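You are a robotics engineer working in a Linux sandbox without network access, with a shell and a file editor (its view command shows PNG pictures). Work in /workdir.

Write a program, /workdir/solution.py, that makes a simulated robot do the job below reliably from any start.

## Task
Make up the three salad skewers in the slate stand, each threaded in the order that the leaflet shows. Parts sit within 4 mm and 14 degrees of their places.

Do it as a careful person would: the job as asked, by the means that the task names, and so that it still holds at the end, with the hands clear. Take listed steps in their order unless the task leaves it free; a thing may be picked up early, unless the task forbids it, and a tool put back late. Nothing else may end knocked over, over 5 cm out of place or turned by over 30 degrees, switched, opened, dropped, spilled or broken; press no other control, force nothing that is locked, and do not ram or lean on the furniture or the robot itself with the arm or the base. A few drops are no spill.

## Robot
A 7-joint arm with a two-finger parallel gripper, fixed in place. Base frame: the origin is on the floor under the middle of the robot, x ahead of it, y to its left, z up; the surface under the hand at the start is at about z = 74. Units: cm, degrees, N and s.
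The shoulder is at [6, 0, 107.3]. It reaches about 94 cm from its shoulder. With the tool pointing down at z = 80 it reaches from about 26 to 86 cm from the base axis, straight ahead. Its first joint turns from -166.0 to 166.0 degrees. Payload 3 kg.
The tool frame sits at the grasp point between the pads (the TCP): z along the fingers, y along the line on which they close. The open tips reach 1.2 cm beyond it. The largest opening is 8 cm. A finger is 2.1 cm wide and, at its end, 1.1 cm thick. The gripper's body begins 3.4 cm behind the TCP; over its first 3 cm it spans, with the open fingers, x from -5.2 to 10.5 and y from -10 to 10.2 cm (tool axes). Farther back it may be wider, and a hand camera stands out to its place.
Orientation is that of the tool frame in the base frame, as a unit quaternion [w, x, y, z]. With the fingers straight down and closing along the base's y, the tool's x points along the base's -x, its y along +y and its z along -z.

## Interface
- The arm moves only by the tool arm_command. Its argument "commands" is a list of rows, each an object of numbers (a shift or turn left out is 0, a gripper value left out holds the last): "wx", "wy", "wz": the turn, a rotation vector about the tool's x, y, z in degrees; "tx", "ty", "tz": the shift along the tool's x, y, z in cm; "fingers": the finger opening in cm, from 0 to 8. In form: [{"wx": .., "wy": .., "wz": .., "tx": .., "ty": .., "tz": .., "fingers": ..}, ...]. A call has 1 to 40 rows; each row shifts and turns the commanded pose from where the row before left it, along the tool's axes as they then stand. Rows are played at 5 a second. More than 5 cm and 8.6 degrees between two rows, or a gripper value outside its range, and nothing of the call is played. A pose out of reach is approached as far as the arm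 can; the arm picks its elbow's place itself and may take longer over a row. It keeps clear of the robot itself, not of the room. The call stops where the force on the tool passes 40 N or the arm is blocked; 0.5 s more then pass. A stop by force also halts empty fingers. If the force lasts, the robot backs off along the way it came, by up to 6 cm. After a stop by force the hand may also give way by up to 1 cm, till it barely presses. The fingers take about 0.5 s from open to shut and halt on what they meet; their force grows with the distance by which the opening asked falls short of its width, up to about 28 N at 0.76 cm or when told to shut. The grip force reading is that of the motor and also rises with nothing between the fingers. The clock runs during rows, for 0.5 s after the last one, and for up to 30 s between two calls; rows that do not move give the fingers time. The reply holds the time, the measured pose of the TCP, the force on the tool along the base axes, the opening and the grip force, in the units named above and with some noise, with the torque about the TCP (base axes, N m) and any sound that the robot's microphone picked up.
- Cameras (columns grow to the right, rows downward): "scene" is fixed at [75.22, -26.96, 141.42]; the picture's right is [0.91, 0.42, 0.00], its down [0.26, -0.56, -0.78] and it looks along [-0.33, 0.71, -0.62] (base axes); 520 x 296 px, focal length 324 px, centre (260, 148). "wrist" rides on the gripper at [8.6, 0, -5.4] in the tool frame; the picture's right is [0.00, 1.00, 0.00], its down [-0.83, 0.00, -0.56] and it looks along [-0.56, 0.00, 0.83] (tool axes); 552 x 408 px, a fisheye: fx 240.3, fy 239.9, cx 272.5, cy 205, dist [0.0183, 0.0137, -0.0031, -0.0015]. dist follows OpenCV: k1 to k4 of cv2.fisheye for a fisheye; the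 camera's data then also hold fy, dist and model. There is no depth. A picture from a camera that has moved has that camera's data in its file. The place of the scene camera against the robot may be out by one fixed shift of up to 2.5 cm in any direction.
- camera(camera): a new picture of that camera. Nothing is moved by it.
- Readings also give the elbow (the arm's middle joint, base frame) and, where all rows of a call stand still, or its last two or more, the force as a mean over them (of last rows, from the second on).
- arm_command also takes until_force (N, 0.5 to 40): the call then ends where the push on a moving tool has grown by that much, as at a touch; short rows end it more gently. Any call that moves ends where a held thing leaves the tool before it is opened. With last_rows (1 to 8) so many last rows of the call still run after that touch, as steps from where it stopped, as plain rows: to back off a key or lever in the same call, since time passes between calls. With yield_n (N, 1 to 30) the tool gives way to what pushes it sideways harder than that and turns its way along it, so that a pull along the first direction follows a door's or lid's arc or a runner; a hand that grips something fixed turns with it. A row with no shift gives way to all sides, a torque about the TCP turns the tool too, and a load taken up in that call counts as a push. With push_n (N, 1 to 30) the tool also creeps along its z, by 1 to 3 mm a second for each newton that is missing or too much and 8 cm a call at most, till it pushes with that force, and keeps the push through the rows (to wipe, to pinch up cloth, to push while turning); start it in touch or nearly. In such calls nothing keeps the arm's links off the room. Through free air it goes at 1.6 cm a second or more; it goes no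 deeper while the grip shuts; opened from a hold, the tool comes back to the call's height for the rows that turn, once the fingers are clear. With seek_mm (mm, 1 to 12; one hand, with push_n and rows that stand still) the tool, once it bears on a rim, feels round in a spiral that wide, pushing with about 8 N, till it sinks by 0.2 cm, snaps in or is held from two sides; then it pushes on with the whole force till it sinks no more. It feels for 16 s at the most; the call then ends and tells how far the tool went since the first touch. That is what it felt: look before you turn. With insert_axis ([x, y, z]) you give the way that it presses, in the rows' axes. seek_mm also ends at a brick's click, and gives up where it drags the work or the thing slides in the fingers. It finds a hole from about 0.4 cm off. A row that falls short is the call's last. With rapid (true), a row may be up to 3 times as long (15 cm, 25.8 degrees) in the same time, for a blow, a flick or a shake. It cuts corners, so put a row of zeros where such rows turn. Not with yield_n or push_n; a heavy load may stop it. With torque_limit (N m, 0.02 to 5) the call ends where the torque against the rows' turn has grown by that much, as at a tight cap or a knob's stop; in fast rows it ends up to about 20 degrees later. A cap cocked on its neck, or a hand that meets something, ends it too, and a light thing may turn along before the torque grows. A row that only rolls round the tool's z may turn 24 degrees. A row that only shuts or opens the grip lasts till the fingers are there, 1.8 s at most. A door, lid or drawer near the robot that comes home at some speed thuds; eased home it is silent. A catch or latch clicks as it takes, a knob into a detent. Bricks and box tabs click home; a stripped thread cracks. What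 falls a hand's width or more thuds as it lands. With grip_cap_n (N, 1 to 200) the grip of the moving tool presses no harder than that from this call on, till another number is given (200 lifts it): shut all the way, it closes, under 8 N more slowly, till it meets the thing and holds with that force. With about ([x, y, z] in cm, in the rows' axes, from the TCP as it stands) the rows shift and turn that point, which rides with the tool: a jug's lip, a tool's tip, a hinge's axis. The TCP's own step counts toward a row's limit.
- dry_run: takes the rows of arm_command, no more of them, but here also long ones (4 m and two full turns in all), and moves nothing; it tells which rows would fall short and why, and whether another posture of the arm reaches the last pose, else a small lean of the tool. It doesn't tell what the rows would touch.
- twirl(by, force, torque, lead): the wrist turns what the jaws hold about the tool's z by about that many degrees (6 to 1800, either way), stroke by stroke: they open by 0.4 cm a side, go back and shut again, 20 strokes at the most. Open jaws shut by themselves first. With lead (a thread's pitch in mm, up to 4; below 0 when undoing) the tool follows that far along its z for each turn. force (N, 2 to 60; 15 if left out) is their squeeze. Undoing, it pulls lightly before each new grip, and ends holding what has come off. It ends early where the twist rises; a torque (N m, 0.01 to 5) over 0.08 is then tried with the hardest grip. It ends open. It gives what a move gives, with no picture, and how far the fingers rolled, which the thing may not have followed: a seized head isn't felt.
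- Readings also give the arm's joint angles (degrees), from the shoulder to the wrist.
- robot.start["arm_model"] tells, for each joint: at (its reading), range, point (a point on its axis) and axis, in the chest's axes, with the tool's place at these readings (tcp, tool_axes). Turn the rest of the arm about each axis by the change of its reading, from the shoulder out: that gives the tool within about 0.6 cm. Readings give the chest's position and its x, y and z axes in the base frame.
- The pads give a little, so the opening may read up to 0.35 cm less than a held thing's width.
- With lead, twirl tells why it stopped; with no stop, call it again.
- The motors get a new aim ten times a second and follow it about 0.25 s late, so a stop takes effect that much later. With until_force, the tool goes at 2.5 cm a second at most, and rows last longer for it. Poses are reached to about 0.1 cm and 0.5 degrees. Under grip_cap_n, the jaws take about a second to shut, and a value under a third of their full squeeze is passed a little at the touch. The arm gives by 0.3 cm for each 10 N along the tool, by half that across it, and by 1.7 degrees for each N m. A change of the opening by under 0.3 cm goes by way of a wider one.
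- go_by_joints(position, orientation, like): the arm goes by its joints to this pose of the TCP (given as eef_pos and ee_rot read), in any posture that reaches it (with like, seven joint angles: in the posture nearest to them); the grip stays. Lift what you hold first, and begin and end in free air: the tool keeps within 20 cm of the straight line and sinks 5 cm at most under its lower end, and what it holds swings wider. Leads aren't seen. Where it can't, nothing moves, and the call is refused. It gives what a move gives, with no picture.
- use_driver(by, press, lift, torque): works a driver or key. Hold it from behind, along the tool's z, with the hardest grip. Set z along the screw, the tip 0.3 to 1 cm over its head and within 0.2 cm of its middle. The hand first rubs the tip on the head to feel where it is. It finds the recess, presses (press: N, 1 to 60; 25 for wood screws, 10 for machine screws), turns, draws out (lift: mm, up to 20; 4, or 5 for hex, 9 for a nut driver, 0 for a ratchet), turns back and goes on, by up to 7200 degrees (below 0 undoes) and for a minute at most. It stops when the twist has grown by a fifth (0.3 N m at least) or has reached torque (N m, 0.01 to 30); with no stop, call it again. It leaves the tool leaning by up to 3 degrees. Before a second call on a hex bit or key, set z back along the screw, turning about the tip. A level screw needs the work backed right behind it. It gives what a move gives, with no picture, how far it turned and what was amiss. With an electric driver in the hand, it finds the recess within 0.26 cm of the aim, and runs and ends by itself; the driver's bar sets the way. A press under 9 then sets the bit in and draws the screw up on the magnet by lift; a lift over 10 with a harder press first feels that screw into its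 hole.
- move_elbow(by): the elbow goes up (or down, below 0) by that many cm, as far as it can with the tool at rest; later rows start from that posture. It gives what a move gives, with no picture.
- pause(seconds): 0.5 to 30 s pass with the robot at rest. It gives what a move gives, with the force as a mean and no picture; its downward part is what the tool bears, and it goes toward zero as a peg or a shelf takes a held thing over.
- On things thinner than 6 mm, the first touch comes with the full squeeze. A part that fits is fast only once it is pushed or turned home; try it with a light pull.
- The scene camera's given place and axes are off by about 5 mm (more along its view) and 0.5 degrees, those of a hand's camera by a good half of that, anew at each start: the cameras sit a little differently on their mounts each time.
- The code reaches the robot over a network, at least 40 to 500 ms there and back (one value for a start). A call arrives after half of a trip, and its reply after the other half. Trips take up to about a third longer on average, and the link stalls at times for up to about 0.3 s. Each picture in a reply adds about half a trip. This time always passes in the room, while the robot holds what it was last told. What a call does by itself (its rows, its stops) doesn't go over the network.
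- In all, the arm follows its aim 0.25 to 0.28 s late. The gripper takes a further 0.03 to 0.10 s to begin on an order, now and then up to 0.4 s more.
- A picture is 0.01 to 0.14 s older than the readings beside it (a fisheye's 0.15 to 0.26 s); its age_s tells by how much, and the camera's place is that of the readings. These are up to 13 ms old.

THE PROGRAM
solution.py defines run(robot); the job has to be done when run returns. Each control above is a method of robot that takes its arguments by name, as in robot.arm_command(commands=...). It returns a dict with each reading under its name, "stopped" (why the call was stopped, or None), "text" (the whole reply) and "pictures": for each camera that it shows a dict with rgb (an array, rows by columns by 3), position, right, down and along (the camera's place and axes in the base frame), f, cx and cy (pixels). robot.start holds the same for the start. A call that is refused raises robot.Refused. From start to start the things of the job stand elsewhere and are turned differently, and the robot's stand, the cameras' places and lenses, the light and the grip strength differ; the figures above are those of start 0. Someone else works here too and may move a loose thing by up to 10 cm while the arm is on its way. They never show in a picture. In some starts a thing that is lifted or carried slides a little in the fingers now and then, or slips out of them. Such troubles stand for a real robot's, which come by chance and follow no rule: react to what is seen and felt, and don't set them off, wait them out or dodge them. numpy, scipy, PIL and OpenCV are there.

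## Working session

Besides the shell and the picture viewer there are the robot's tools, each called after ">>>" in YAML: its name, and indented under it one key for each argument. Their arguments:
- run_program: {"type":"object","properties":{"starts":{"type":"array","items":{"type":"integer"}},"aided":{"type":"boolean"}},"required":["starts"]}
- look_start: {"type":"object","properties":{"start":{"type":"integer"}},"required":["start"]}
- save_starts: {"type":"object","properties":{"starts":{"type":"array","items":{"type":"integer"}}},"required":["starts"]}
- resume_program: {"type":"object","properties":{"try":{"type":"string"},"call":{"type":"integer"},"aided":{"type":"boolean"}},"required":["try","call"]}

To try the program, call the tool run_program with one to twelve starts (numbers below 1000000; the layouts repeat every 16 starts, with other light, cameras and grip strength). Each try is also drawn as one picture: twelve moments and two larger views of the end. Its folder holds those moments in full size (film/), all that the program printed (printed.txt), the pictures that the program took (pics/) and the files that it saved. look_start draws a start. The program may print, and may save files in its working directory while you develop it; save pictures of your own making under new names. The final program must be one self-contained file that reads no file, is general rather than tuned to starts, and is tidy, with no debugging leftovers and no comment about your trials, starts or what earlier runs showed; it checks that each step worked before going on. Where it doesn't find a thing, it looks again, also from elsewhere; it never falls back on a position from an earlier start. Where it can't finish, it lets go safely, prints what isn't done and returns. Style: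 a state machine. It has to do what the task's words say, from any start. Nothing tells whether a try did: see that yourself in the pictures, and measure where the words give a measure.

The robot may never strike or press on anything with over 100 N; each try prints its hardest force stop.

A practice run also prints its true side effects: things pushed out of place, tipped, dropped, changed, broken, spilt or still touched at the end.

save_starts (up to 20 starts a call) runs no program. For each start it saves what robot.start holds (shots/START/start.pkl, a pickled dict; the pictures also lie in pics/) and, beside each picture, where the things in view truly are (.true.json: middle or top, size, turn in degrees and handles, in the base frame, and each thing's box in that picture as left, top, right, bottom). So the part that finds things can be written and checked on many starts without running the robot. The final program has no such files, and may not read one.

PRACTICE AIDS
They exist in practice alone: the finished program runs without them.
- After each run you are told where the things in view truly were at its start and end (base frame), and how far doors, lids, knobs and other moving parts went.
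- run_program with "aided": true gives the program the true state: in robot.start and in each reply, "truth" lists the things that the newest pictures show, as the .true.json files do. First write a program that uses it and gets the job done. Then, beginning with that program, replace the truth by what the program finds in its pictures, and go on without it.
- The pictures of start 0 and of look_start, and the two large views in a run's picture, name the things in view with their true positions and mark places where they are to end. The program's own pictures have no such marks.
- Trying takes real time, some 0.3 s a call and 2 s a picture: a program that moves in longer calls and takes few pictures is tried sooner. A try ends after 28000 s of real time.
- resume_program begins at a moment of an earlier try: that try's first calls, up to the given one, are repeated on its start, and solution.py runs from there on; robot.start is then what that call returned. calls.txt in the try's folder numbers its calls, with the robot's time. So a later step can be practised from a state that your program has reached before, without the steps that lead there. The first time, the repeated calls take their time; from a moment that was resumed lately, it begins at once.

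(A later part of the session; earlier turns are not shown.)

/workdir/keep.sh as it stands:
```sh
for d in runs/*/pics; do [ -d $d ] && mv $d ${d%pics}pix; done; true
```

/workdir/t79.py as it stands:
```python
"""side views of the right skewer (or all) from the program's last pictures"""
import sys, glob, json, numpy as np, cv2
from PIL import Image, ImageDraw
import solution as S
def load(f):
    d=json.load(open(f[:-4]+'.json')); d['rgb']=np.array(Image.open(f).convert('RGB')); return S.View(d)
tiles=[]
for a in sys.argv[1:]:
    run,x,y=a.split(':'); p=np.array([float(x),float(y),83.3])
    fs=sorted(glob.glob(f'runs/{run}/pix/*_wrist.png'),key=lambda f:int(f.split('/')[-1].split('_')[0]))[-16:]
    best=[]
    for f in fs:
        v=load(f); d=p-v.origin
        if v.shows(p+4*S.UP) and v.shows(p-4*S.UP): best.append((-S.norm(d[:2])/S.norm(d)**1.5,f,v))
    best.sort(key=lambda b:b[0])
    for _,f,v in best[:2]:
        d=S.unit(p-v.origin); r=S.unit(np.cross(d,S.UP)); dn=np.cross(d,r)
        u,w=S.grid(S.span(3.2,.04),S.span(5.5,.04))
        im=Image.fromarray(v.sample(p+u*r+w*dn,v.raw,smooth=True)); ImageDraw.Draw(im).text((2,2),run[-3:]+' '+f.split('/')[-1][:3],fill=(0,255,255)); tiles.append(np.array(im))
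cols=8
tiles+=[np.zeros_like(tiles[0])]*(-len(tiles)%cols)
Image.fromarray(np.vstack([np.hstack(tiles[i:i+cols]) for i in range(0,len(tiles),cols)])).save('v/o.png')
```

View /workdir/v/o.png

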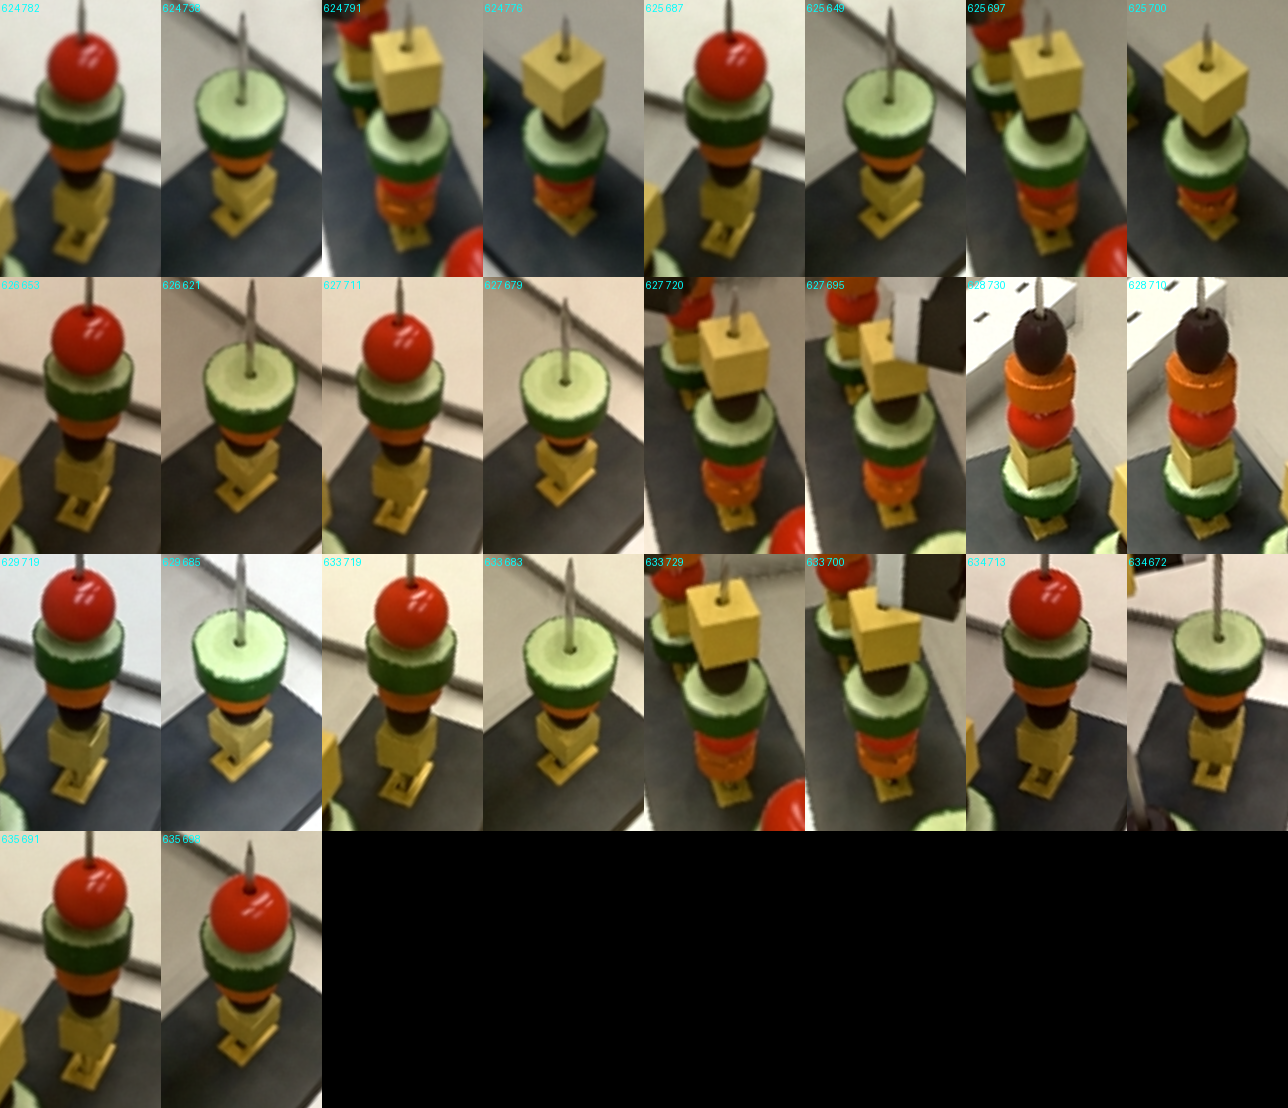

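View /workdir/runs/053_start627/film.png

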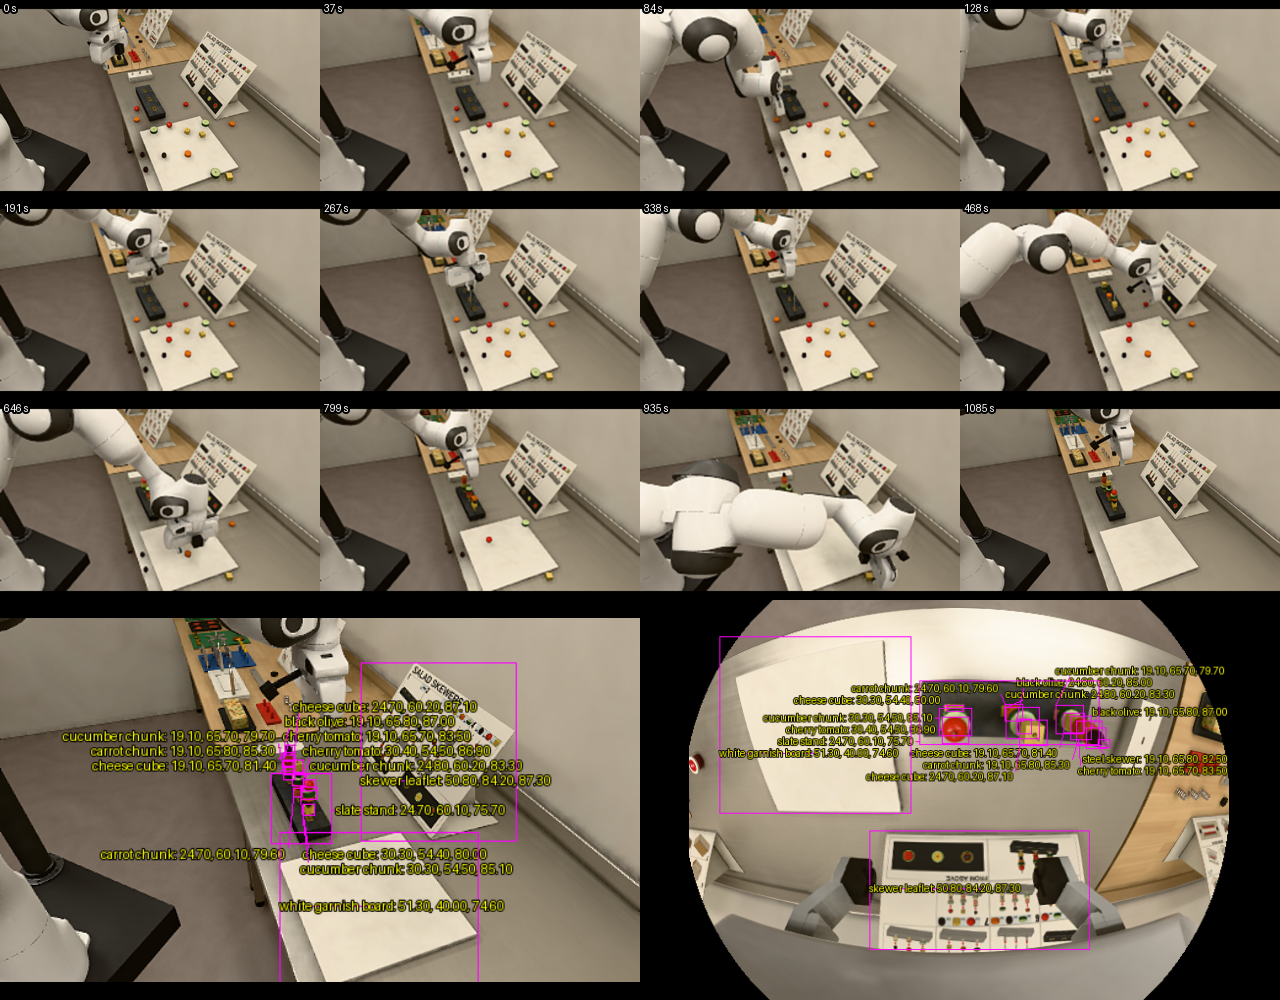

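>>> run_program:
  starts: [636,637,638,639,640,641,642,643,644,645,646,647]
  aided: false

```text
start 636: the program ran to its end; ended at 910 s after 615 calls; force stops 0; side effects: none; picture: runs/054_start636/film.png
truly, at the start (base frame, cm): steel skewer middle [18.6, 69.8, 82.5], turned 53.0 degrees; steel skewer middle [21.3, 73.4, 82.5], turned 53.0 degrees; steel skewer middle [24.0, 77.0, 82.5], turned 53.0 degrees; cucumber chunk middle [50.2, 44.1, 75.9], turned 37.0 degrees; cheese cube middle [68.1, 40.7, 75.0], turned 72.0 degrees; cherry tomato middle [32.0, 27.2, 75.1], turned 124.0 degrees; carrot chunk middle [43.8, 60.0, 74.6], turned -34.0 degrees; black olive middle [45.2, 15.5, 75.0], turned -67.0 degrees; carrot chunk middle [63.9, 19.4, 75.8], turned 151.0 degrees; cherry tomato middle [56.4, 19.9, 76.3], turned 9.0 degrees; cucumber chunk middle [72.8, 26.6, 75.9], turned -75.0 degrees; black olive middle [45.6, 53.4, 75.0], turned 75.0 degrees; cheese cube middle [27.3, 41.2, 75.0], turned -105.0 degrees; cheese cube middle [64.7, 38.4, 76.2], turned 150.0 degrees; black olive middle [73.0, 34.6, 75.0], turned 158.0 degrees; carrot chunk middle [44.9, 38.7, 75.8], turned 51.0 degrees
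truly, at the end (base frame, cm): steel skewer middle [22.6, 55.2, 82.5], turned 135.0 degrees; cucumber chunk middle [22.6, 55.2, 79.7], turned -72.0 degrees; cheese cube middle [28.2, 49.4, 87.1], turned 45.0 degrees; cherry tomato middle [22.7, 55.2, 83.5], turned 95.0 degrees; carrot chunk middle [22.7, 55.2, 85.3], turned -69.0 degrees; cucumber chunk middle [28.3, 49.4, 83.3], turned 16.0 degrees; black olive middle [28.3, 49.5, 85.0], turned 16.0 degrees; cheese cube middle [34.0, 43.8, 80.0], turned 136.0 degrees; cheese cube middle [22.6, 55.2, 81.4], turned 135.0 degrees; black olive middle [22.6, 55.1, 87.0], turned 158.0 degrees; carrot chunk middle [28.3, 49.5, 79.6], turned -24.0 degrees; cucumber chunk middle [33.9, 43.9, 85.1], turned -103.0 degrees; cherry tomato middle [33.9, 43.8, 86.9], turned 130.0 degrees; slate stand middle [28.3, 49.5, 75.7], turned -45.0 degrees; white garnish board middle [54.8, 29.4, 74.6], turned -45.0 degrees; skewer leaflet middle [54.4, 72.8, 87.3], turned -38.0 degrees
The left skewer is made up.
The middle skewer is made up.
The right skewer is made up.

start 637: the program ran to its end; ended at 974 s after 618 calls; force stops 0; side effects: none; picture: runs/054_start637/film.png
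truly, at the start (base frame, cm): steel skewer middle [16.5, 70.0, 82.5], turned 58.0 degrees; steel skewer middle [18.9, 73.8, 82.5], turned 58.0 degrees; steel skewer middle [21.3, 77.6, 82.5], turned 58.0 degrees; cucumber chunk middle [30.3, 36.2, 74.7], turned -151.0 degrees; cheese cube middle [43.2, 44.1, 76.2], turned -135.0 degrees; cherry tomato middle [53.9, 29.7, 76.3], turned 132.0 degrees; carrot chunk middle [26.0, 65.7, 74.6], turned 71.0 degrees; black olive middle [42.9, 55.8, 75.0], turned -59.0 degrees; carrot chunk middle [67.4, 47.9, 74.6], turned 104.0 degrees; cherry tomato middle [53.5, 21.8, 76.3], turned -160.0 degrees; cucumber chunk middle [73.2, 37.3, 74.7], turned -26.0 degrees; black olive middle [51.6, 9.2, 75.0], turned 10.0 degrees; cheese cube middle [63.5, 32.8, 76.2], turned 151.0 degrees; cheese cube middle [70.0, 43.3, 75.0], turned 111.0 degrees; black olive middle [48.0, 24.3, 76.2], turned 35.0 degrees; carrot chunk middle [41.7, 49.4, 74.6], turned 111.0 degrees
truly, at the end (base frame, cm): steel skewer middle [19.1, 58.7, 82.5], turned 133.0 degrees; cucumber chunk middle [24.7, 53.0, 83.3], turned 134.0 degrees; cheese cube middle [30.4, 47.4, 80.0], turned 135.0 degrees; cherry tomato middle [19.1, 58.7, 83.5], turned 42.0 degrees; black olive middle [24.7, 53.1, 85.0], turned -119.0 degrees; carrot chunk middle [19.2, 58.7, 85.3], turned -157.0 degrees; cucumber chunk middle [30.3, 47.4, 85.1], turned 23.0 degrees; black olive middle [19.1, 58.8, 87.0], turned -94.0 degrees; cheese cube middle [19.1, 58.7, 81.4], turned 46.0 degrees; cheese cube middle [24.8, 53.1, 87.1], turned 136.0 degrees; carrot chunk middle [24.7, 53.1, 79.6], turned -168.0 degrees; cucumber chunk middle [19.1, 58.7, 79.7], turned 69.0 degrees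; cherry tomato middle [30.4, 47.5, 86.9], turned -30.0 degrees; slate stand middle [24.7, 53.0, 75.7], turned -45.0 degrees; white garnish board middle [51.3, 32.9, 74.6], turned -45.0 degrees; skewer leaflet middle [50.6, 75.5, 87.3], turned -37.0 degrees
The left skewer is made up.
The middle skewer is made up.
The right skewer is made up.

start 638: the program ran to its end; ended at 1143 s after 668 calls; force stops 0; side effects: none; picture: runs/054_start638/film.png
truly, at the start (base frame, cm): steel skewer middle [48.3, 56.7, 82.5], turned 13.0 degrees; steel skewer middle [52.7, 57.7, 82.5], turned 13.0 degrees; steel skewer middle [57.1, 58.7, 82.5], turned 13.0 degrees; cucumber chunk middle [64.7, 12.9, 75.9], turned 95.0 degrees; cheese cube middle [62.0, -6.6, 76.2], turned 19.0 degrees; cherry tomato middle [41.8, 3.8, 75.1], turned -37.0 degrees; carrot chunk middle [70.8, 26.3, 74.6], turned 25.0 degrees; black olive middle [57.0, -12.8, 76.2], turned 2.0 degrees; carrot chunk middle [48.8, 9.8, 75.8], turned -2.0 degrees; cherry tomato middle [68.7, -18.0, 75.3], turned -130.0 degrees; cucumber chunk middle [79.3, -5.2, 74.7], turned 13.0 degrees; black olive middle [78.6, 5.3, 75.0], turned -25.0 degrees; cheese cube middle [69.9, 19.3, 75.0], turned 8.0 degrees; cheese cube middle [67.3, -3.0, 76.2], turned -89.0 degrees; black olive middle [44.3, 18.2, 75.0], turned -3.0 degrees; carrot chunk middle [49.2, 18.7, 75.2], turned 6.0 degrees
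truly, at the end (base frame, cm): steel skewer middle [55.0, 43.0, 82.5], turned -89.0 degrees; cucumber chunk middle [55.0, 43.1, 79.7], turned 5.0 degrees; cheese cube middle [55.0, 27.1, 80.0], turned -1.0 degrees; cherry tomato middle [54.9, 35.0, 81.4], turned -62.0 degrees; carrot chunk middle [54.9, 27.0, 83.7], turned -40.0 degrees; black olive middle [55.0, 43.0, 87.0], turned 93.0 degrees; carrot chunk middle [54.9, 35.0, 79.6], turned -47.0 degrees; cherry tomato middle [55.0, 43.0, 83.5], turned -158.0 degrees; cucumber chunk middle [55.0, 27.0, 85.1], turned 103.0 degrees; black olive middle [55.0, 35.0, 85.0], turned -107.0 degrees; cheese cube middle [54.9, 35.0, 87.1], turned -90.0 degrees; cheese cube middle [55.0, 43.0, 81.4], turned 0.0 degrees; black olive middle [55.0, 27.0, 82.0], turned 30.0 degrees; carrot chunk middle [54.9, 43.0, 85.3], turned -22.0 degrees; cucumber chunk middle [54.9, 35.0, 83.3], turned 177.0 degrees; cherry tomato middle [54.9, 27.0, 86.9], turned 164.0 degrees
thread: the tip doesn't find the bore of the cheese
The left skewer is made up.
The middle skewer is made up.
The right skewer is made up.

start 639: the program ran to its end; ended at 1197 s after 681 calls; force stops 0; side effects: none; picture: runs/054_start639/film.png
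truly, at the start (base frame, cm): steel skewer middle [0.0, 69.8, 82.5], turned 15.0 degrees; cucumber chunk middle [32.0, 44.6, 74.7], turned -169.0 degrees; cheese cube middle [44.1, 31.7, 76.2], turned 157.0 degrees; cherry tomato middle [58.8, 40.9, 75.1], turned 44.0 degrees; carrot chunk middle [20.6, 71.0, 74.6], turned 7.0 degrees; black olive middle [4.0, 42.9, 75.0], turned 99.0 degrees; carrot chunk middle [18.1, 35.1, 74.6], turned -76.0 degrees; cherry tomato middle [55.2, 13.5, 75.2], turned -148.0 degrees; cucumber chunk middle [51.3, 27.3, 75.9], turned -137.0 degrees; black olive middle [10.0, 40.7, 75.0], turned 2.0 degrees; cheese cube middle [62.6, 32.0, 75.0], turned 23.0 degrees; cheese cube middle [19.7, 25.7, 75.0], turned 36.0 degrees; black olive middle [33.9, 34.5, 76.2], turned -39.0 degrees; carrot chunk middle [34.8, 9.5, 74.6], turned -139.0 degrees; cucumber chunk middle [46.9, 9.8, 74.7], turned -94.0 degrees; cherry tomato middle [58.6, 38.3, 75.2], turned 19.0 degrees
truly, at the end (base frame, cm): steel skewer middle [8.5, 55.2, 82.5], turned 135.0 degrees; cucumber chunk middle [8.4, 55.1, 79.7], turned 91.0 degrees; cheese cube middle [8.5, 55.1, 81.4], turned 45.0 degrees; cherry tomato middle [19.9, 43.9, 86.9], turned 134.0 degrees; carrot chunk middle [8.5, 55.2, 85.3], turned -18.0 degrees; cherry tomato middle [14.1, 49.5, 81.4], turned -158.0 degrees; cucumber chunk middle [14.2, 49.5, 83.3], turned 127.0 degrees; black olive middle [14.0, 49.5, 85.0], turned -4.0 degrees; cheese cube middle [14.1, 49.6, 87.1], turned 45.0 degrees; cheese cube middle [19.8, 43.9, 80.0], turned -138.0 degrees; black olive middle [8.5, 55.1, 87.0], turned -114.0 degrees; carrot chunk middle [14.1, 49.5, 79.6], turned -155.0 degrees; cucumber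 chunk middle [19.8, 43.9, 85.1], turned 134.0 degrees; cherry tomato middle [8.5, 55.2, 83.5], turned -22.0 degrees; slate stand middle [14.1, 49.5, 75.7], turned -45.0 degrees; white garnish board middle [40.7, 29.3, 74.6], turned -45.0 degrees
The left skewer is made up.
The middle skewer is made up.
The right skewer is made up.

start 640: the program ran to its end; ended at 1149 s after 748 calls; force stops 0; side effects: none; picture: runs/054_start640/film.png
truly, at the start (base frame, cm): steel skewer middle [12.4, 61.1, 82.5], turned 69.0 degrees; steel skewer middle [14.0, 65.3, 82.5], turned 69.0 degrees; steel skewer middle [15.6, 69.5, 82.5], turned 69.0 degrees; cucumber chunk middle [55.6, 50.1, 75.9], turned -80.0 degrees; cheese cube middle [79.0, 36.8, 75.0], turned 164.0 degrees; cherry tomato middle [54.7, 39.3, 76.3], turned -171.0 degrees; carrot chunk middle [50.8, 14.7, 74.6], turned -68.0 degrees; black olive middle [49.4, 41.1, 76.2], turned -125.0 degrees; carrot chunk middle [63.3, 12.8, 74.6], turned -3.0 degrees; cherry tomato middle [45.6, 34.4, 76.3], turned -79.0 degrees; cucumber chunk middle [72.0, 48.1, 74.7], turned 110.0 degrees; black olive middle [42.9, 24.3, 75.0], turned 155.0 degrees; cheese cube middle [41.9, 54.2, 75.0], turned 12.0 degrees; cheese cube middle [55.9, 18.4, 76.2], turned -35.0 degrees; black olive middle [55.9, 27.8, 76.2], turned 175.0 degrees; carrot chunk middle [39.3, 28.4, 75.2], turned -42.0 degrees
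truly, at the end (base frame, cm): steel skewer middle [26.2, 58.7, 82.5], turned -45.0 degrees; cucumber chunk middle [26.2, 58.7, 79.7], turned 12.0 degrees; cheese cube middle [31.8, 53.0, 87.1], turned 45.0 degrees; cherry tomato middle [26.2, 58.7, 83.5], turned -80.0 degrees; carrot chunk middle [31.8, 53.0, 79.6], turned 160.0 degrees; black olive middle [26.1, 58.7, 87.0], turned 158.0 degrees; cucumber chunk middle [37.4, 47.3, 85.1], turned -55.0 degrees; black olive middle [31.8, 53.0, 85.0], turned -10.0 degrees; cheese cube middle [26.2, 58.6, 81.4], turned -45.0 degrees; cheese cube middle [37.5, 47.4, 80.0], turned -136.0 degrees; carrot chunk middle [26.2, 58.6, 85.3], turned -21.0 degrees; cucumber chunk middle [31.8, 53.1, 83.3], turned 171.0 degrees; cherry tomato middle [37.4, 47.4, 86.9], turned 39.0 degrees; slate stand middle [31.8, 53.0, 75.7], turned -45.0 degrees; white garnish board middle [58.3, 32.9, 74.6], turned -45.0 degrees; skewer leaflet middle [59.0, 77.3, 87.3], turned -39.0 degrees
The left skewer is made up.
The middle skewer is made up.
The right skewer is made up.

start 641: the program ran to its end; ended at 1150 s after 640 calls; force stops 0; side effects: none; picture: runs/054_start641/film.png
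truly, at the start (base frame, cm): steel skewer middle [1.0, 75.4, 82.5], turned 64.0 degrees; steel skewer middle [2.9, 79.5, 82.5], turned 64.0 degrees; steel skewer middle [4.9, 83.5, 82.5], turned 64.0 degrees; cucumber chunk middle [33.2, 63.7, 74.7], turned 146.0 degrees; cheese cube middle [28.7, 38.7, 75.0], turned 171.0 degrees; cherry tomato middle [50.3, 40.0, 76.3], turned 110.0 degrees; carrot chunk middle [33.5, 75.4, 74.6], turned -33.0 degrees; black olive middle [41.1, 27.6, 75.0], turned -70.0 degrees; carrot chunk middle [43.5, 40.9, 75.8], turned 8.0 degrees; cherry tomato middle [40.0, 56.3, 76.3], turned -42.0 degrees; cucumber chunk middle [35.6, 42.0, 75.9], turned 125.0 degrees; black olive middle [61.1, 38.6, 76.2], turned 155.0 degrees; cheese cube middle [64.0, 51.3, 75.0], turned 92.0 degrees; cheese cube middle [57.5, 48.7, 76.2], turned -30.0 degrees; black olive middle [49.0, 58.1, 76.2], turned 115.0 degrees; carrot chunk middle [61.9, 46.7, 75.8], turned 177.0 degrees
truly, at the end (base frame, cm): steel skewer middle [15.5, 69.3, 82.5], turned -45.0 degrees; cucumber chunk middle [26.9, 57.9, 85.1], turned -123.0 degrees; cheese cube middle [26.9, 57.9, 80.0], turned 135.0 degrees; cherry tomato middle [26.9, 58.0, 86.9], turned -158.0 degrees; black olive middle [15.5, 69.3, 87.0], turned 114.0 degrees; carrot chunk middle [21.3, 63.6, 79.6], turned 99.0 degrees; cherry tomato middle [15.5, 69.3, 83.5], turned -132.0 degrees; cucumber chunk middle [15.5, 69.3, 79.7], turned 35.0 degrees; black olive middle [21.2, 63.7, 85.0], turned 66.0 degrees; cheese cube middle [21.2, 63.6, 87.1], turned -45.0 degrees; cheese cube middle [15.6, 69.4, 81.4], turned 45.0 degrees; carrot chunk middle [15.5, 69.3, 85.3], turned -155.0 degrees;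 cucumber chunk middle [21.2, 63.7, 83.3], turned 11.0 degrees; slate stand middle [21.2, 63.6, 75.7], turned -45.0 degrees; white garnish board middle [47.7, 43.5, 74.6], turned -45.0 degrees; skewer leaflet middle [48.2, 87.6, 87.3], turned -57.0 degrees
The left skewer is made up.
The middle skewer is made up.
The right skewer is made up.

start 642: the program ran to its end; ended at 1053 s after 603 calls; force stops 0; side effects: none; picture: runs/054_start642/film.png
truly, at the start (base frame, cm): steel skewer middle [9.5, 71.8, 82.5], turned 11.0 degrees; steel skewer middle [13.9, 72.6, 82.5], turned 11.0 degrees; steel skewer middle [18.3, 73.5, 82.5], turned 11.0 degrees; cucumber chunk middle [54.9, 16.1, 75.9], turned 70.0 degrees; cheese cube middle [45.5, 53.5, 75.0], turned -128.0 degrees; cherry tomato middle [75.1, 35.8, 75.1], turned -163.0 degrees; carrot chunk middle [23.3, 67.8, 74.6], turned -1.0 degrees; black olive middle [14.7, 48.5, 75.0], turned 75.0 degrees; carrot chunk middle [50.9, 44.4, 75.8], turned -163.0 degrees; cherry tomato middle [37.3, 55.6, 75.1], turned 167.0 degrees; cucumber chunk middle [35.3, 33.2, 75.9], turned -160.0 degrees; black olive middle [60.2, 44.8, 76.2], turned -57.0 degrees; cheese cube middle [65.1, 33.1, 76.2], turned -140.0 degrees; cheese cube middle [43.2, 49.3, 75.0], turned 173.0 degrees; black olive middle [25.7, 32.5, 75.0], turned 118.0 degrees; carrot chunk middle [38.2, 23.4, 75.3], turned 126.0 degrees
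truly, at the end (base frame, cm): steel skewer middle [19.1, 58.7, 82.5], turned -45.0 degrees; cucumber chunk middle [24.8, 53.1, 83.3], turned -21.0 degrees; cheese cube middle [24.7, 53.0, 87.1], turned -134.0 degrees; cherry tomato middle [19.2, 58.7, 83.5], turned -72.0 degrees; black olive middle [19.1, 58.7, 87.0], turned 66.0 degrees; carrot chunk middle [19.1, 58.7, 85.3], turned 108.0 degrees; cucumber chunk middle [19.1, 58.7, 79.7], turned 130.0 degrees; cheese cube middle [30.3, 47.4, 80.0], turned -45.0 degrees; cheese cube middle [19.1, 58.7, 81.4], turned 136.0 degrees; black olive middle [24.8, 53.1, 85.0], turned 104.0 degrees; carrot chunk middle [24.8, 52.9, 79.6], turned 36.0 degrees; cucumber chunk middle [30.3, 47.4, 85.1], turned -6.0 degrees; cherry tomato middle [30.4, 47.4, 86.9], turned -89.0 degrees; slate stand middle [24.7, 53.0, 75.7], turned -45.0 degrees; white garnish board middle [51.3, 32.9, 74.6], turned -45.0 degrees; skewer leaflet middle [50.6, 78.4, 87.3], turned -55.0 degrees
The left skewer is made up.
The middle skewer is made up.
The right skewer is made up.

start 643: the program ran to its end; ended at 1152 s after 704 calls; force stops 0; side effects: none; picture: runs/054_start643/film.png
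truly, at the start (base frame, cm): steel skewer middle [4.9, 76.8, 82.5], turned 42.0 degrees; steel skewer middle [8.3, 79.8, 82.5], turned 42.0 degrees; steel skewer middle [11.7, 82.8, 82.5], turned 42.0 degrees; cucumber chunk middle [65.1, 33.0, 75.9], turned 44.0 degrees; cheese cube middle [55.7, 48.9, 76.2], turned 134.0 degrees; cherry tomato middle [21.3, 53.0, 75.1], turned -166.0 degrees; carrot chunk middle [66.1, 62.4, 74.6], turned 115.0 degrees; black olive middle [41.4, 24.3, 75.0], turned 68.0 degrees; carrot chunk middle [53.4, 37.0, 75.8], turned 56.0 degrees; cherry tomato middle [40.7, 48.2, 76.3], turned -61.0 degrees; cucumber chunk middle [35.7, 42.8, 75.9], turned -146.0 degrees; black olive middle [37.1, 29.8, 75.0], turned -109.0 degrees; cheese cube middle [69.9, 34.3, 75.0], turned 98.0 degrees; cheese cube middle [49.2, 48.1, 76.2], turned -93.0 degrees; black olive middle [45.3, 32.2, 76.2], turned -177.0 degrees; carrot chunk middle [24.9, 46.4, 74.6], turned 104.0 degrees
truly, at the end (base frame, cm): steel skewer middle [19.1, 65.8, 82.5], turned -45.0 degrees; cucumber chunk middle [30.3, 54.5, 85.1], turned 118.0 degrees; cheese cube middle [19.1, 65.8, 81.4], turned -134.0 degrees; cherry tomato middle [30.4, 54.5, 86.9], turned -74.0 degrees; carrot chunk middle [19.1, 65.8, 85.3], turned 168.0 degrees; black olive middle [30.4, 54.6, 82.0], turned -86.0 degrees; carrot chunk middle [24.8, 60.1, 79.6], turned 146.0 degrees; cherry tomato middle [24.8, 60.1, 81.4], turned -136.0 degrees; cucumber chunk middle [19.0, 65.7, 79.7], turned 94.0 degrees; black olive middle [24.8, 60.1, 85.0], turned -94.0 degrees; cheese cube middle [24.7, 60.1, 87.1], turned 135.0 degrees; cheese cube middle [30.4, 54.4, 80.0], turned -44.0 degrees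; black olive middle [19.2, 65.8, 87.0], turned -87.0 degrees; cucumber chunk middle [24.7, 60.0, 83.3], turned -22.0 degrees; cherry tomato middle [19.1, 65.8, 83.5], turned -15.0 degrees; slate stand middle [24.7, 60.1, 75.7], turned -45.0 degrees
The left skewer is made up.
The middle skewer is made up.
The right skewer is made up.

start 644: the program ran to its end; ended at 1059 s after 638 calls; force stops 0; side effects: none; picture: runs/054_start644/film.png
truly, at the start (base frame, cm): steel skewer middle [-2.0, 71.3, 82.5], turned 77.0 degrees; steel skewer middle [-1.0, 75.7, 82.5], turned 77.0 degrees; steel skewer middle [0.1, 80.1, 82.5], turned 77.0 degrees; cucumber chunk middle [26.5, 54.9, 74.7], turned 20.0 degrees; cheese cube middle [24.3, 61.2, 75.0], turned -30.0 degrees; cherry tomato middle [23.9, 28.4, 75.2], turned 140.0 degrees; carrot chunk middle [45.5, 20.9, 75.8], turned 37.0 degrees; black olive middle [28.7, 60.1, 75.0], turned -140.0 degrees; carrot chunk middle [67.8, 46.2, 74.6], turned -83.0 degrees; cherry tomato middle [65.5, 28.7, 75.1], turned -127.0 degrees; cucumber chunk middle [36.1, 61.4, 74.7], turned -57.0 degrees; black olive middle [34.2, 50.4, 76.2], turned 152.0 degrees; cheese cube middle [48.7, 52.5, 75.0], turned 86.0 degrees; cheese cube middle [32.5, 20.9, 75.0], turned 2.0 degrees; black olive middle [36.3, 30.8, 76.2], turned -105.0 degrees; carrot chunk middle [33.8, 34.1, 75.8], turned 144.0 degrees
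truly, at the end (base frame, cm): steel skewer middle [8.5, 62.2, 82.5], turned 135.0 degrees; cucumber chunk middle [19.8, 50.9, 85.1], turned 113.0 degrees; cheese cube middle [8.6, 62.3, 81.4], turned -44.0 degrees; cherry tomato middle [14.2, 56.6, 81.4], turned -112.0 degrees; carrot chunk middle [19.9, 50.9, 83.7], turned -82.0 degrees; black olive middle [8.5, 62.2, 87.0], turned -114.0 degrees; carrot chunk middle [8.5, 62.2, 85.3], turned 18.0 degrees; cherry tomato middle [19.8, 50.9, 86.9], turned 143.0 degrees; cucumber chunk middle [14.2, 56.5, 83.3], turned -86.0 degrees; black olive middle [14.2, 56.5, 85.0], turned 70.0 degrees; cheese cube middle [14.1, 56.5, 87.1], turned 46.0 degrees; cheese cube middle [19.8, 50.9, 80.0], turned -45.0 degrees; black olive middle [19.7, 50.8, 82.0], turned -147.0 degrees; carrot chunk middle [14.2, 56.6, 79.6], turned -157.0 degrees; cucumber chunk middle [8.5, 62.3, 79.7], turned 68.0 degrees; cherry tomato middle [8.5, 62.3, 83.5], turned -15.0 degrees
The left skewer is made up.
The middle skewer is made up.
The right skewer is made up.

start 645: the program ran to its end; ended at 1074 s after 706 calls; force stops 0; side effects: none; picture: runs/054_start645/film.png
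truly, at the start (base frame, cm): steel skewer middle [1.5, 71.5, 82.5], turned 31.0 degrees; steel skewer middle [5.3, 73.8, 82.5], turned 31.0 degrees; steel skewer middle [9.2, 76.0, 82.5], turned 31.0 degrees; cucumber chunk middle [70.6, 34.5, 74.7], turned 124.0 degrees; cheese cube middle [52.2, 20.2, 76.2], turned 103.0 degrees; cherry tomato middle [68.1, 40.4, 75.1], turned -107.0 degrees; carrot chunk middle [57.3, 27.7, 75.8], turned -88.0 degrees; black olive middle [35.5, 37.9, 76.2], turned -29.0 degrees; carrot chunk middle [45.1, 30.3, 75.8], turned 141.0 degrees; cherry tomato middle [46.1, 54.9, 76.3], turned 13.0 degrees; cucumber chunk middle [64.6, 49.5, 74.7], turned 40.0 degrees; black olive middle [42.8, 16.8, 74.9], turned 132.0 degrees; cheese cube middle [39.0, 20.6, 75.0], turned 53.0 degrees; cheese cube middle [54.4, 47.3, 76.2], turned -129.0 degrees; black olive middle [34.2, 48.1, 75.0], turned 179.0 degrees; carrot chunk middle [63.1, 57.0, 74.6], turned 165.0 degrees
truly, at the end (base frame, cm): steel skewer middle [15.5, 62.2, 82.5], turned -45.0 degrees; cucumber chunk middle [15.5, 62.3, 79.7], turned 20.0 degrees; cheese cube middle [15.6, 62.3, 81.4], turned 45.0 degrees; cherry tomato middle [26.8, 51.0, 86.9], turned 98.0 degrees; carrot chunk middle [21.2, 56.5, 79.6], turned 2.0 degrees; black olive middle [21.2, 56.6, 85.0], turned -114.0 degrees; carrot chunk middle [26.8, 50.9, 83.7], turned 46.0 degrees; cherry tomato middle [21.3, 56.6, 81.4], turned -24.0 degrees; cucumber chunk middle [21.2, 56.6, 83.3], turned 135.0 degrees; black olive middle [26.9, 50.9, 82.0], turned -158.0 degrees; cheese cube middle [26.9, 50.9, 80.0], turned 45.0 degrees; cheese cube middle [21.2, 56.6, 87.1], turned 134.0 degrees; black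 olive middle [15.5, 62.3, 87.0], turned 81.0 degrees; carrot chunk middle [15.5, 62.3, 85.3], turned -16.0 degrees; cucumber chunk middle [26.8, 51.0, 85.1], turned -172.0 degrees; cherry tomato middle [15.5, 62.2, 83.5], turned -137.0 degrees
The left skewer is made up.
The middle skewer is made up.
The right skewer is made up.

start 646: the program ran to its end; ended at 976 s after 630 calls; force stops 0; side effects: none; picture: runs/054_start646/film.png
truly, at the start (base frame, cm): steel skewer middle [2.8, 71.7, 82.5], turned 73.0 degrees; steel skewer middle [4.2, 76.0, 82.5], turned 73.0 degrees; steel skewer middle [5.5, 80.2, 82.5], turned 73.0 degrees; cucumber chunk middle [39.1, 46.1, 75.9], turned 20.0 degrees; cheese cube middle [11.1, 41.1, 75.0], turned -65.0 degrees; cherry tomato middle [28.2, 24.3, 75.1], turned 116.0 degrees; carrot chunk middle [37.7, 30.3, 75.8], turned 167.0 degrees; black olive middle [40.7, 25.1, 76.2], turned 70.0 degrees; carrot chunk middle [16.2, 44.2, 74.6], turned -158.0 degrees; cherry tomato middle [27.9, 68.9, 75.1], turned 25.0 degrees; cucumber chunk middle [57.9, 41.9, 74.7], turned 135.0 degrees; black olive middle [34.6, 57.8, 75.0], turned 109.0 degrees; cheese cube middle [34.7, 36.7, 76.2], turned 116.0 degrees; cheese cube middle [36.7, 53.0, 76.2], turned -67.0 degrees; black olive middle [39.9, 35.5, 76.2], turned -26.0 degrees; carrot chunk middle [28.0, 41.6, 75.8], turned -52.0 degrees
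truly, at the end (base frame, cm): steel skewer middle [8.5, 62.2, 82.5], turned 133.0 degrees; cucumber chunk middle [8.5, 62.2, 79.7], turned -58.0 degrees; cheese cube middle [8.6, 62.3, 81.4], turned -45.0 degrees; carrot chunk middle [8.5, 62.3, 85.3], turned -62.0 degrees; cherry tomato middle [19.8, 50.9, 86.9], turned 17.0 degrees; cucumber chunk middle [14.2, 56.6, 83.3], turned 140.0 degrees; black olive middle [8.5, 62.3, 87.0], turned 60.0 degrees; cheese cube middle [19.8, 51.0, 80.0], turned 45.0 degrees; cheese cube middle [14.2, 56.6, 87.1], turned -135.0 degrees; black olive middle [14.2, 56.7, 85.0], turned 65.0 degrees; carrot chunk middle [14.1, 56.6, 79.6], turned -112.0 degrees; cucumber chunk middle [19.7, 50.9, 85.1], turned -15.0 degrees; cherry tomato middle [8.5, 62.3, 83.5], turned 113.0 degrees; slate stand middle [14.1, 56.6, 75.7], turned -45.0 degrees; skewer leaflet middle [41.9, 75.1, 87.3], turned -42.0 degrees; white garnish board middle [39.3, 36.8, 74.6], turned -45.0 degrees
The left skewer is made up.
The middle skewer is made up.
The right skewer is made up.

start 647: the program ran to its end; ended at 1027 s after 675 calls; force stops 0; side effects: none; picture: runs/054_start647/film.png
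truly, at the start (base frame, cm): steel skewer middle [44.9, 59.2, 82.5], turned 16.0 degrees; steel skewer middle [49.2, 60.5, 82.5], turned 16.0 degrees; steel skewer middle [53.5, 61.7, 82.5], turned 16.0 degrees; cucumber chunk middle [61.7, 8.9, 75.9], turned 167.0 degrees; cheese cube middle [54.8, 32.3, 75.0], turned 61.0 degrees; cherry tomato middle [34.8, 26.7, 75.1], turned -65.0 degrees; carrot chunk middle [43.2, -17.2, 75.8], turned 130.0 degrees; black olive middle [57.8, -11.4, 76.2], turned 32.0 degrees; carrot chunk middle [36.2, -16.5, 75.8], turned 51.0 degrees; cherry tomato middle [38.8, -6.9, 76.3], turned 18.0 degrees; cucumber chunk middle [67.2, -12.8, 74.7], turned 78.0 degrees; black olive middle [46.1, -10.9, 76.2], turned -100.0 degrees; cheese cube middle [34.2, 22.1, 75.0], turned -164.0 degrees; cheese cube middle [50.0, -7.1, 76.2], turned 115.0 degrees; black olive middle [53.5, -14.2, 76.2], turned -73.0 degrees; carrot chunk middle [57.9, 16.6, 74.6], turned -113.0 degrees
truly, at the end (base frame, cm): steel skewer middle [45.0, 43.0, 82.5], turned -90.0 degrees; cucumber chunk middle [45.0, 42.9, 79.7], turned 72.0 degrees; cheese cube middle [45.0, 35.0, 87.1], turned -91.0 degrees; cherry tomato middle [45.0, 27.0, 86.9], turned -75.0 degrees; carrot chunk middle [45.0, 43.0, 85.3], turned -6.0 degrees; black olive middle [45.0, 35.1, 85.0], turned 111.0 degrees; carrot chunk middle [45.0, 27.0, 83.7], turned 35.0 degrees; cherry tomato middle [45.0, 42.9, 83.5], turned -162.0 degrees; cucumber chunk middle [45.0, 35.0, 83.3], turned -42.0 degrees; black olive middle [45.0, 42.9, 87.0], turned 112.0 degrees; cheese cube middle [45.1, 27.0, 80.0], turned 90.0 degrees; cheese cube middle [45.0, 42.9, 81.4], turned -1.0 degrees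; black olive middle [45.0, 27.0, 82.0], turned -158.0 degrees; carrot chunk middle [45.0, 35.0, 79.6], turned -154.0 degrees; cucumber chunk middle [44.9, 27.0, 85.1], turned -23.0 degrees; cherry tomato middle [44.9, 35.0, 81.4], turned 107.0 degrees
The left skewer is made up.
The middle skewer is made up.
The right skewer is made up.
```

```bash
cd /workdir; sh keep.sh; md5sum solution.py final_053.py runs/054_start647/solution.py; python3 t79.py 054_start636:33.9:43.8 054_start636:28.3:49.5 054_start637:30.4:47.4 054_start637:24.7:53.0 054_start639:19.8:43.9 054_start640:37.4:47.3 054_start640:31.8:53.0 054_start641:26.9:57.9 054_start641:21.2:63.6 054_start642:30.3:47.4 054_start642:24.7:53.0 054_start643:30.4:54.5 054_start646:19.8:50.9 054_start646:14.1:56.6; grep -n "^LAYERS" -A6 solution.py; head -16 solution.py; cat runs/05[34]_*/printed.txt | sort | uniq -c
```

```text
8f1540dfe92b4e2e48d5de3e596c6718  solution.py
8f1540dfe92b4e2e48d5de3e596c6718  final_053.py
8f1540dfe92b4e2e48d5de3e596c6718  runs/054_start647/solution.py
19:LAYERS = (
20-    ("cucumber", "carrot", "cheese"),
21-    ("cheese", "tomato", "olive"),
22-    ("tomato", "cucumber", "carrot"),
23-    ("carrot", "olive", "cucumber"),
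24-    ("olive", "cheese", "tomato"),
25-)
"""Make up three salad skewers in the slate stand, in the order of the leaflet.

Units are cm, degrees and N, in the robot's base frame.
"""
import collections
import contextlib
import copy
import functools
import itertools
from dataclasses import dataclass, field, replace

import cv2
import numpy as np
from scipy import ndimage
from scipy.optimize import least_squares
from scipy.spatial.transform import Rotation
     24 The left skewer is made up.
     24 The middle skewer is made up.
     24 The right skewer is made up.
      1 plant_skewer: the held thing touches too early
      1 thread: the tip doesn't find the bore of the cheese
```

View /workdir/v/o.png

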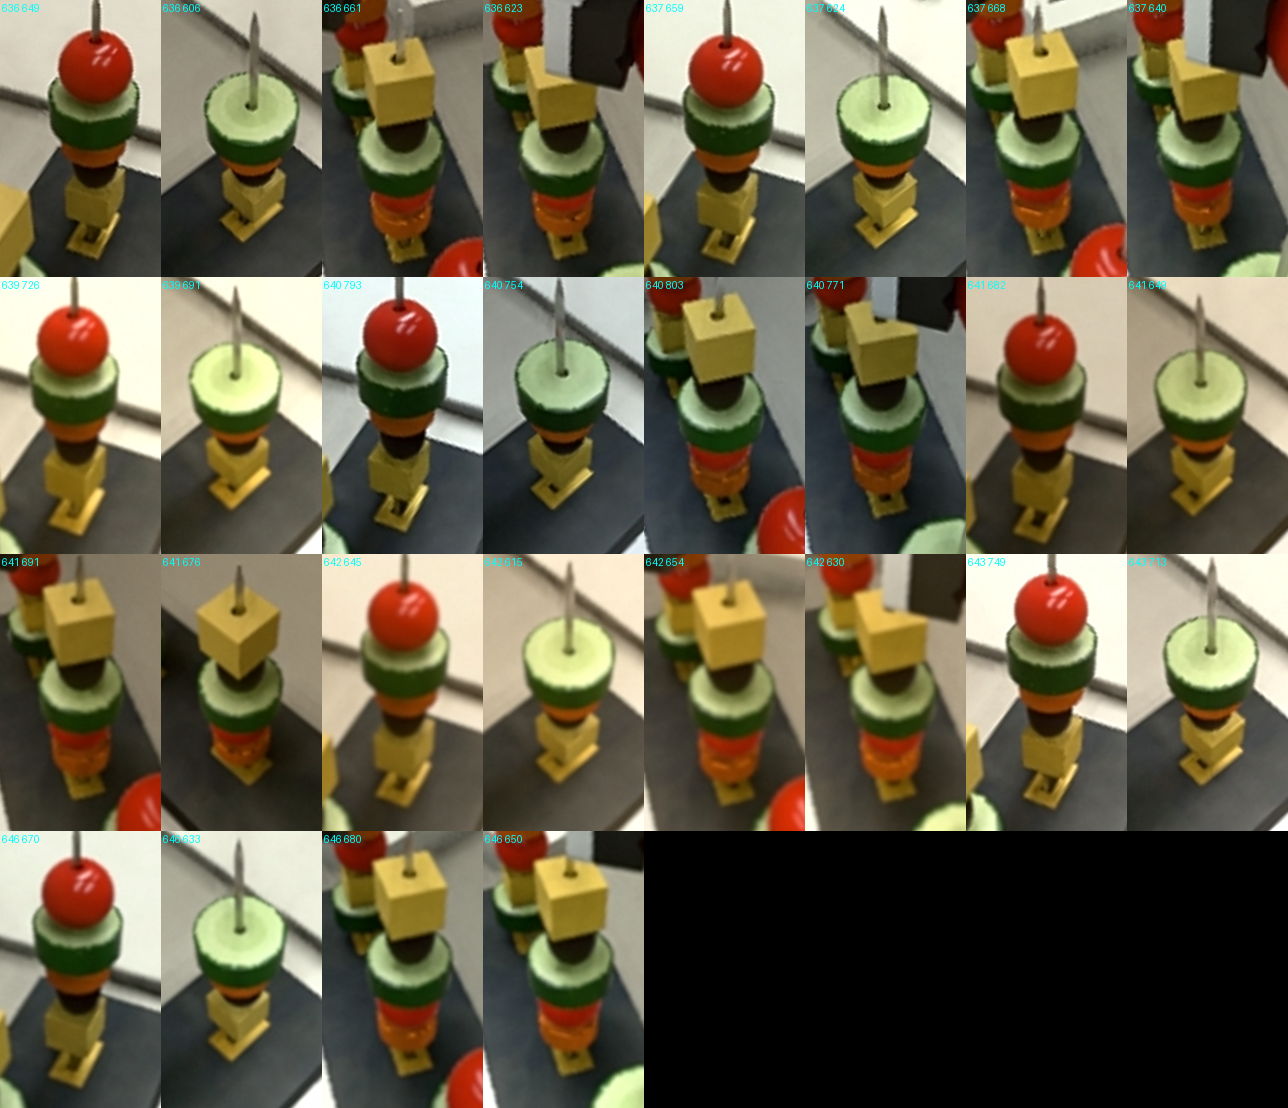

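View /workdir/runs/054_start638/film.png

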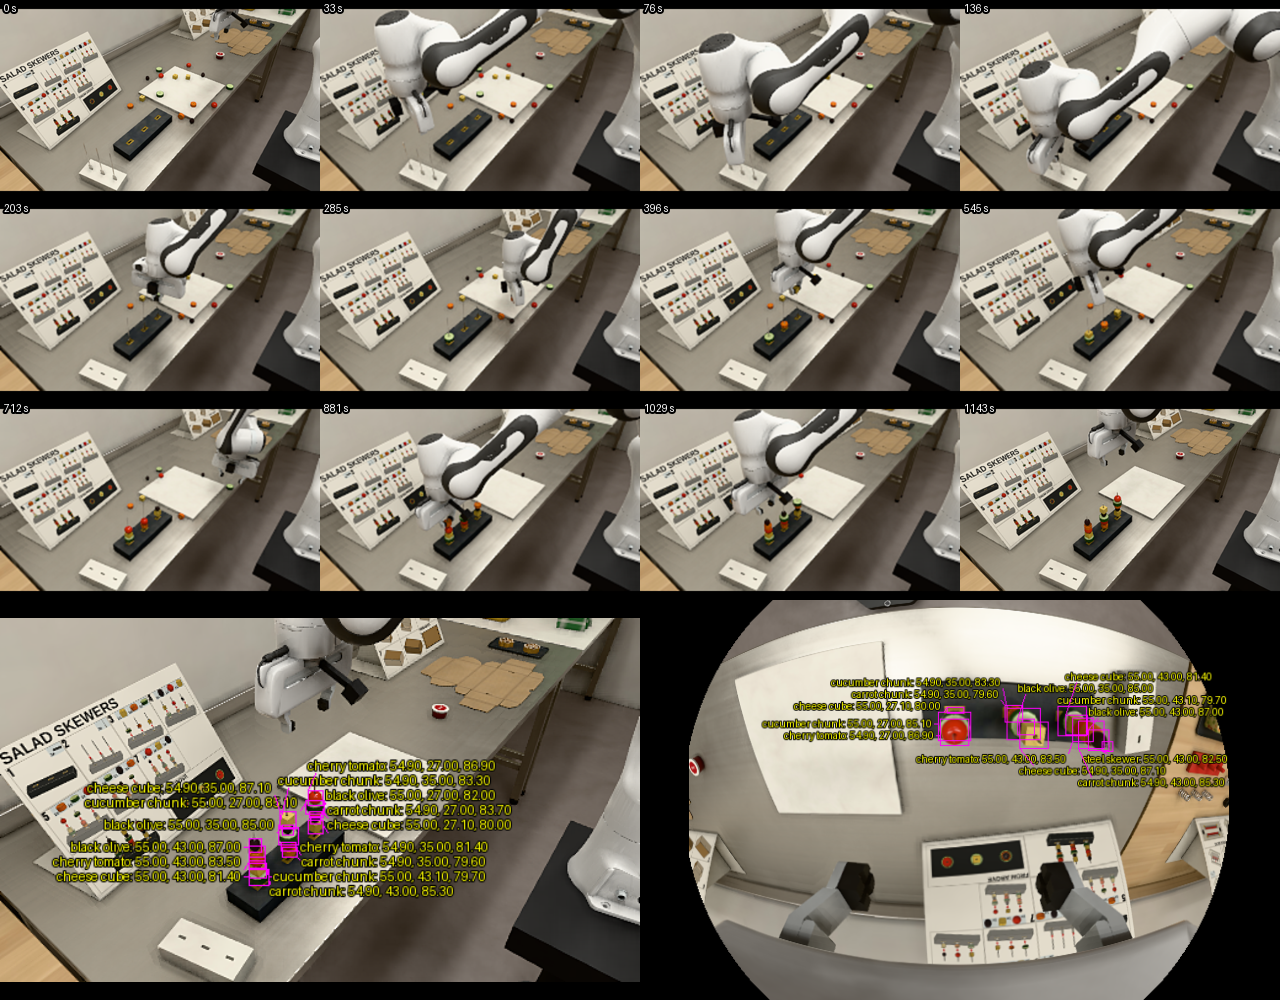

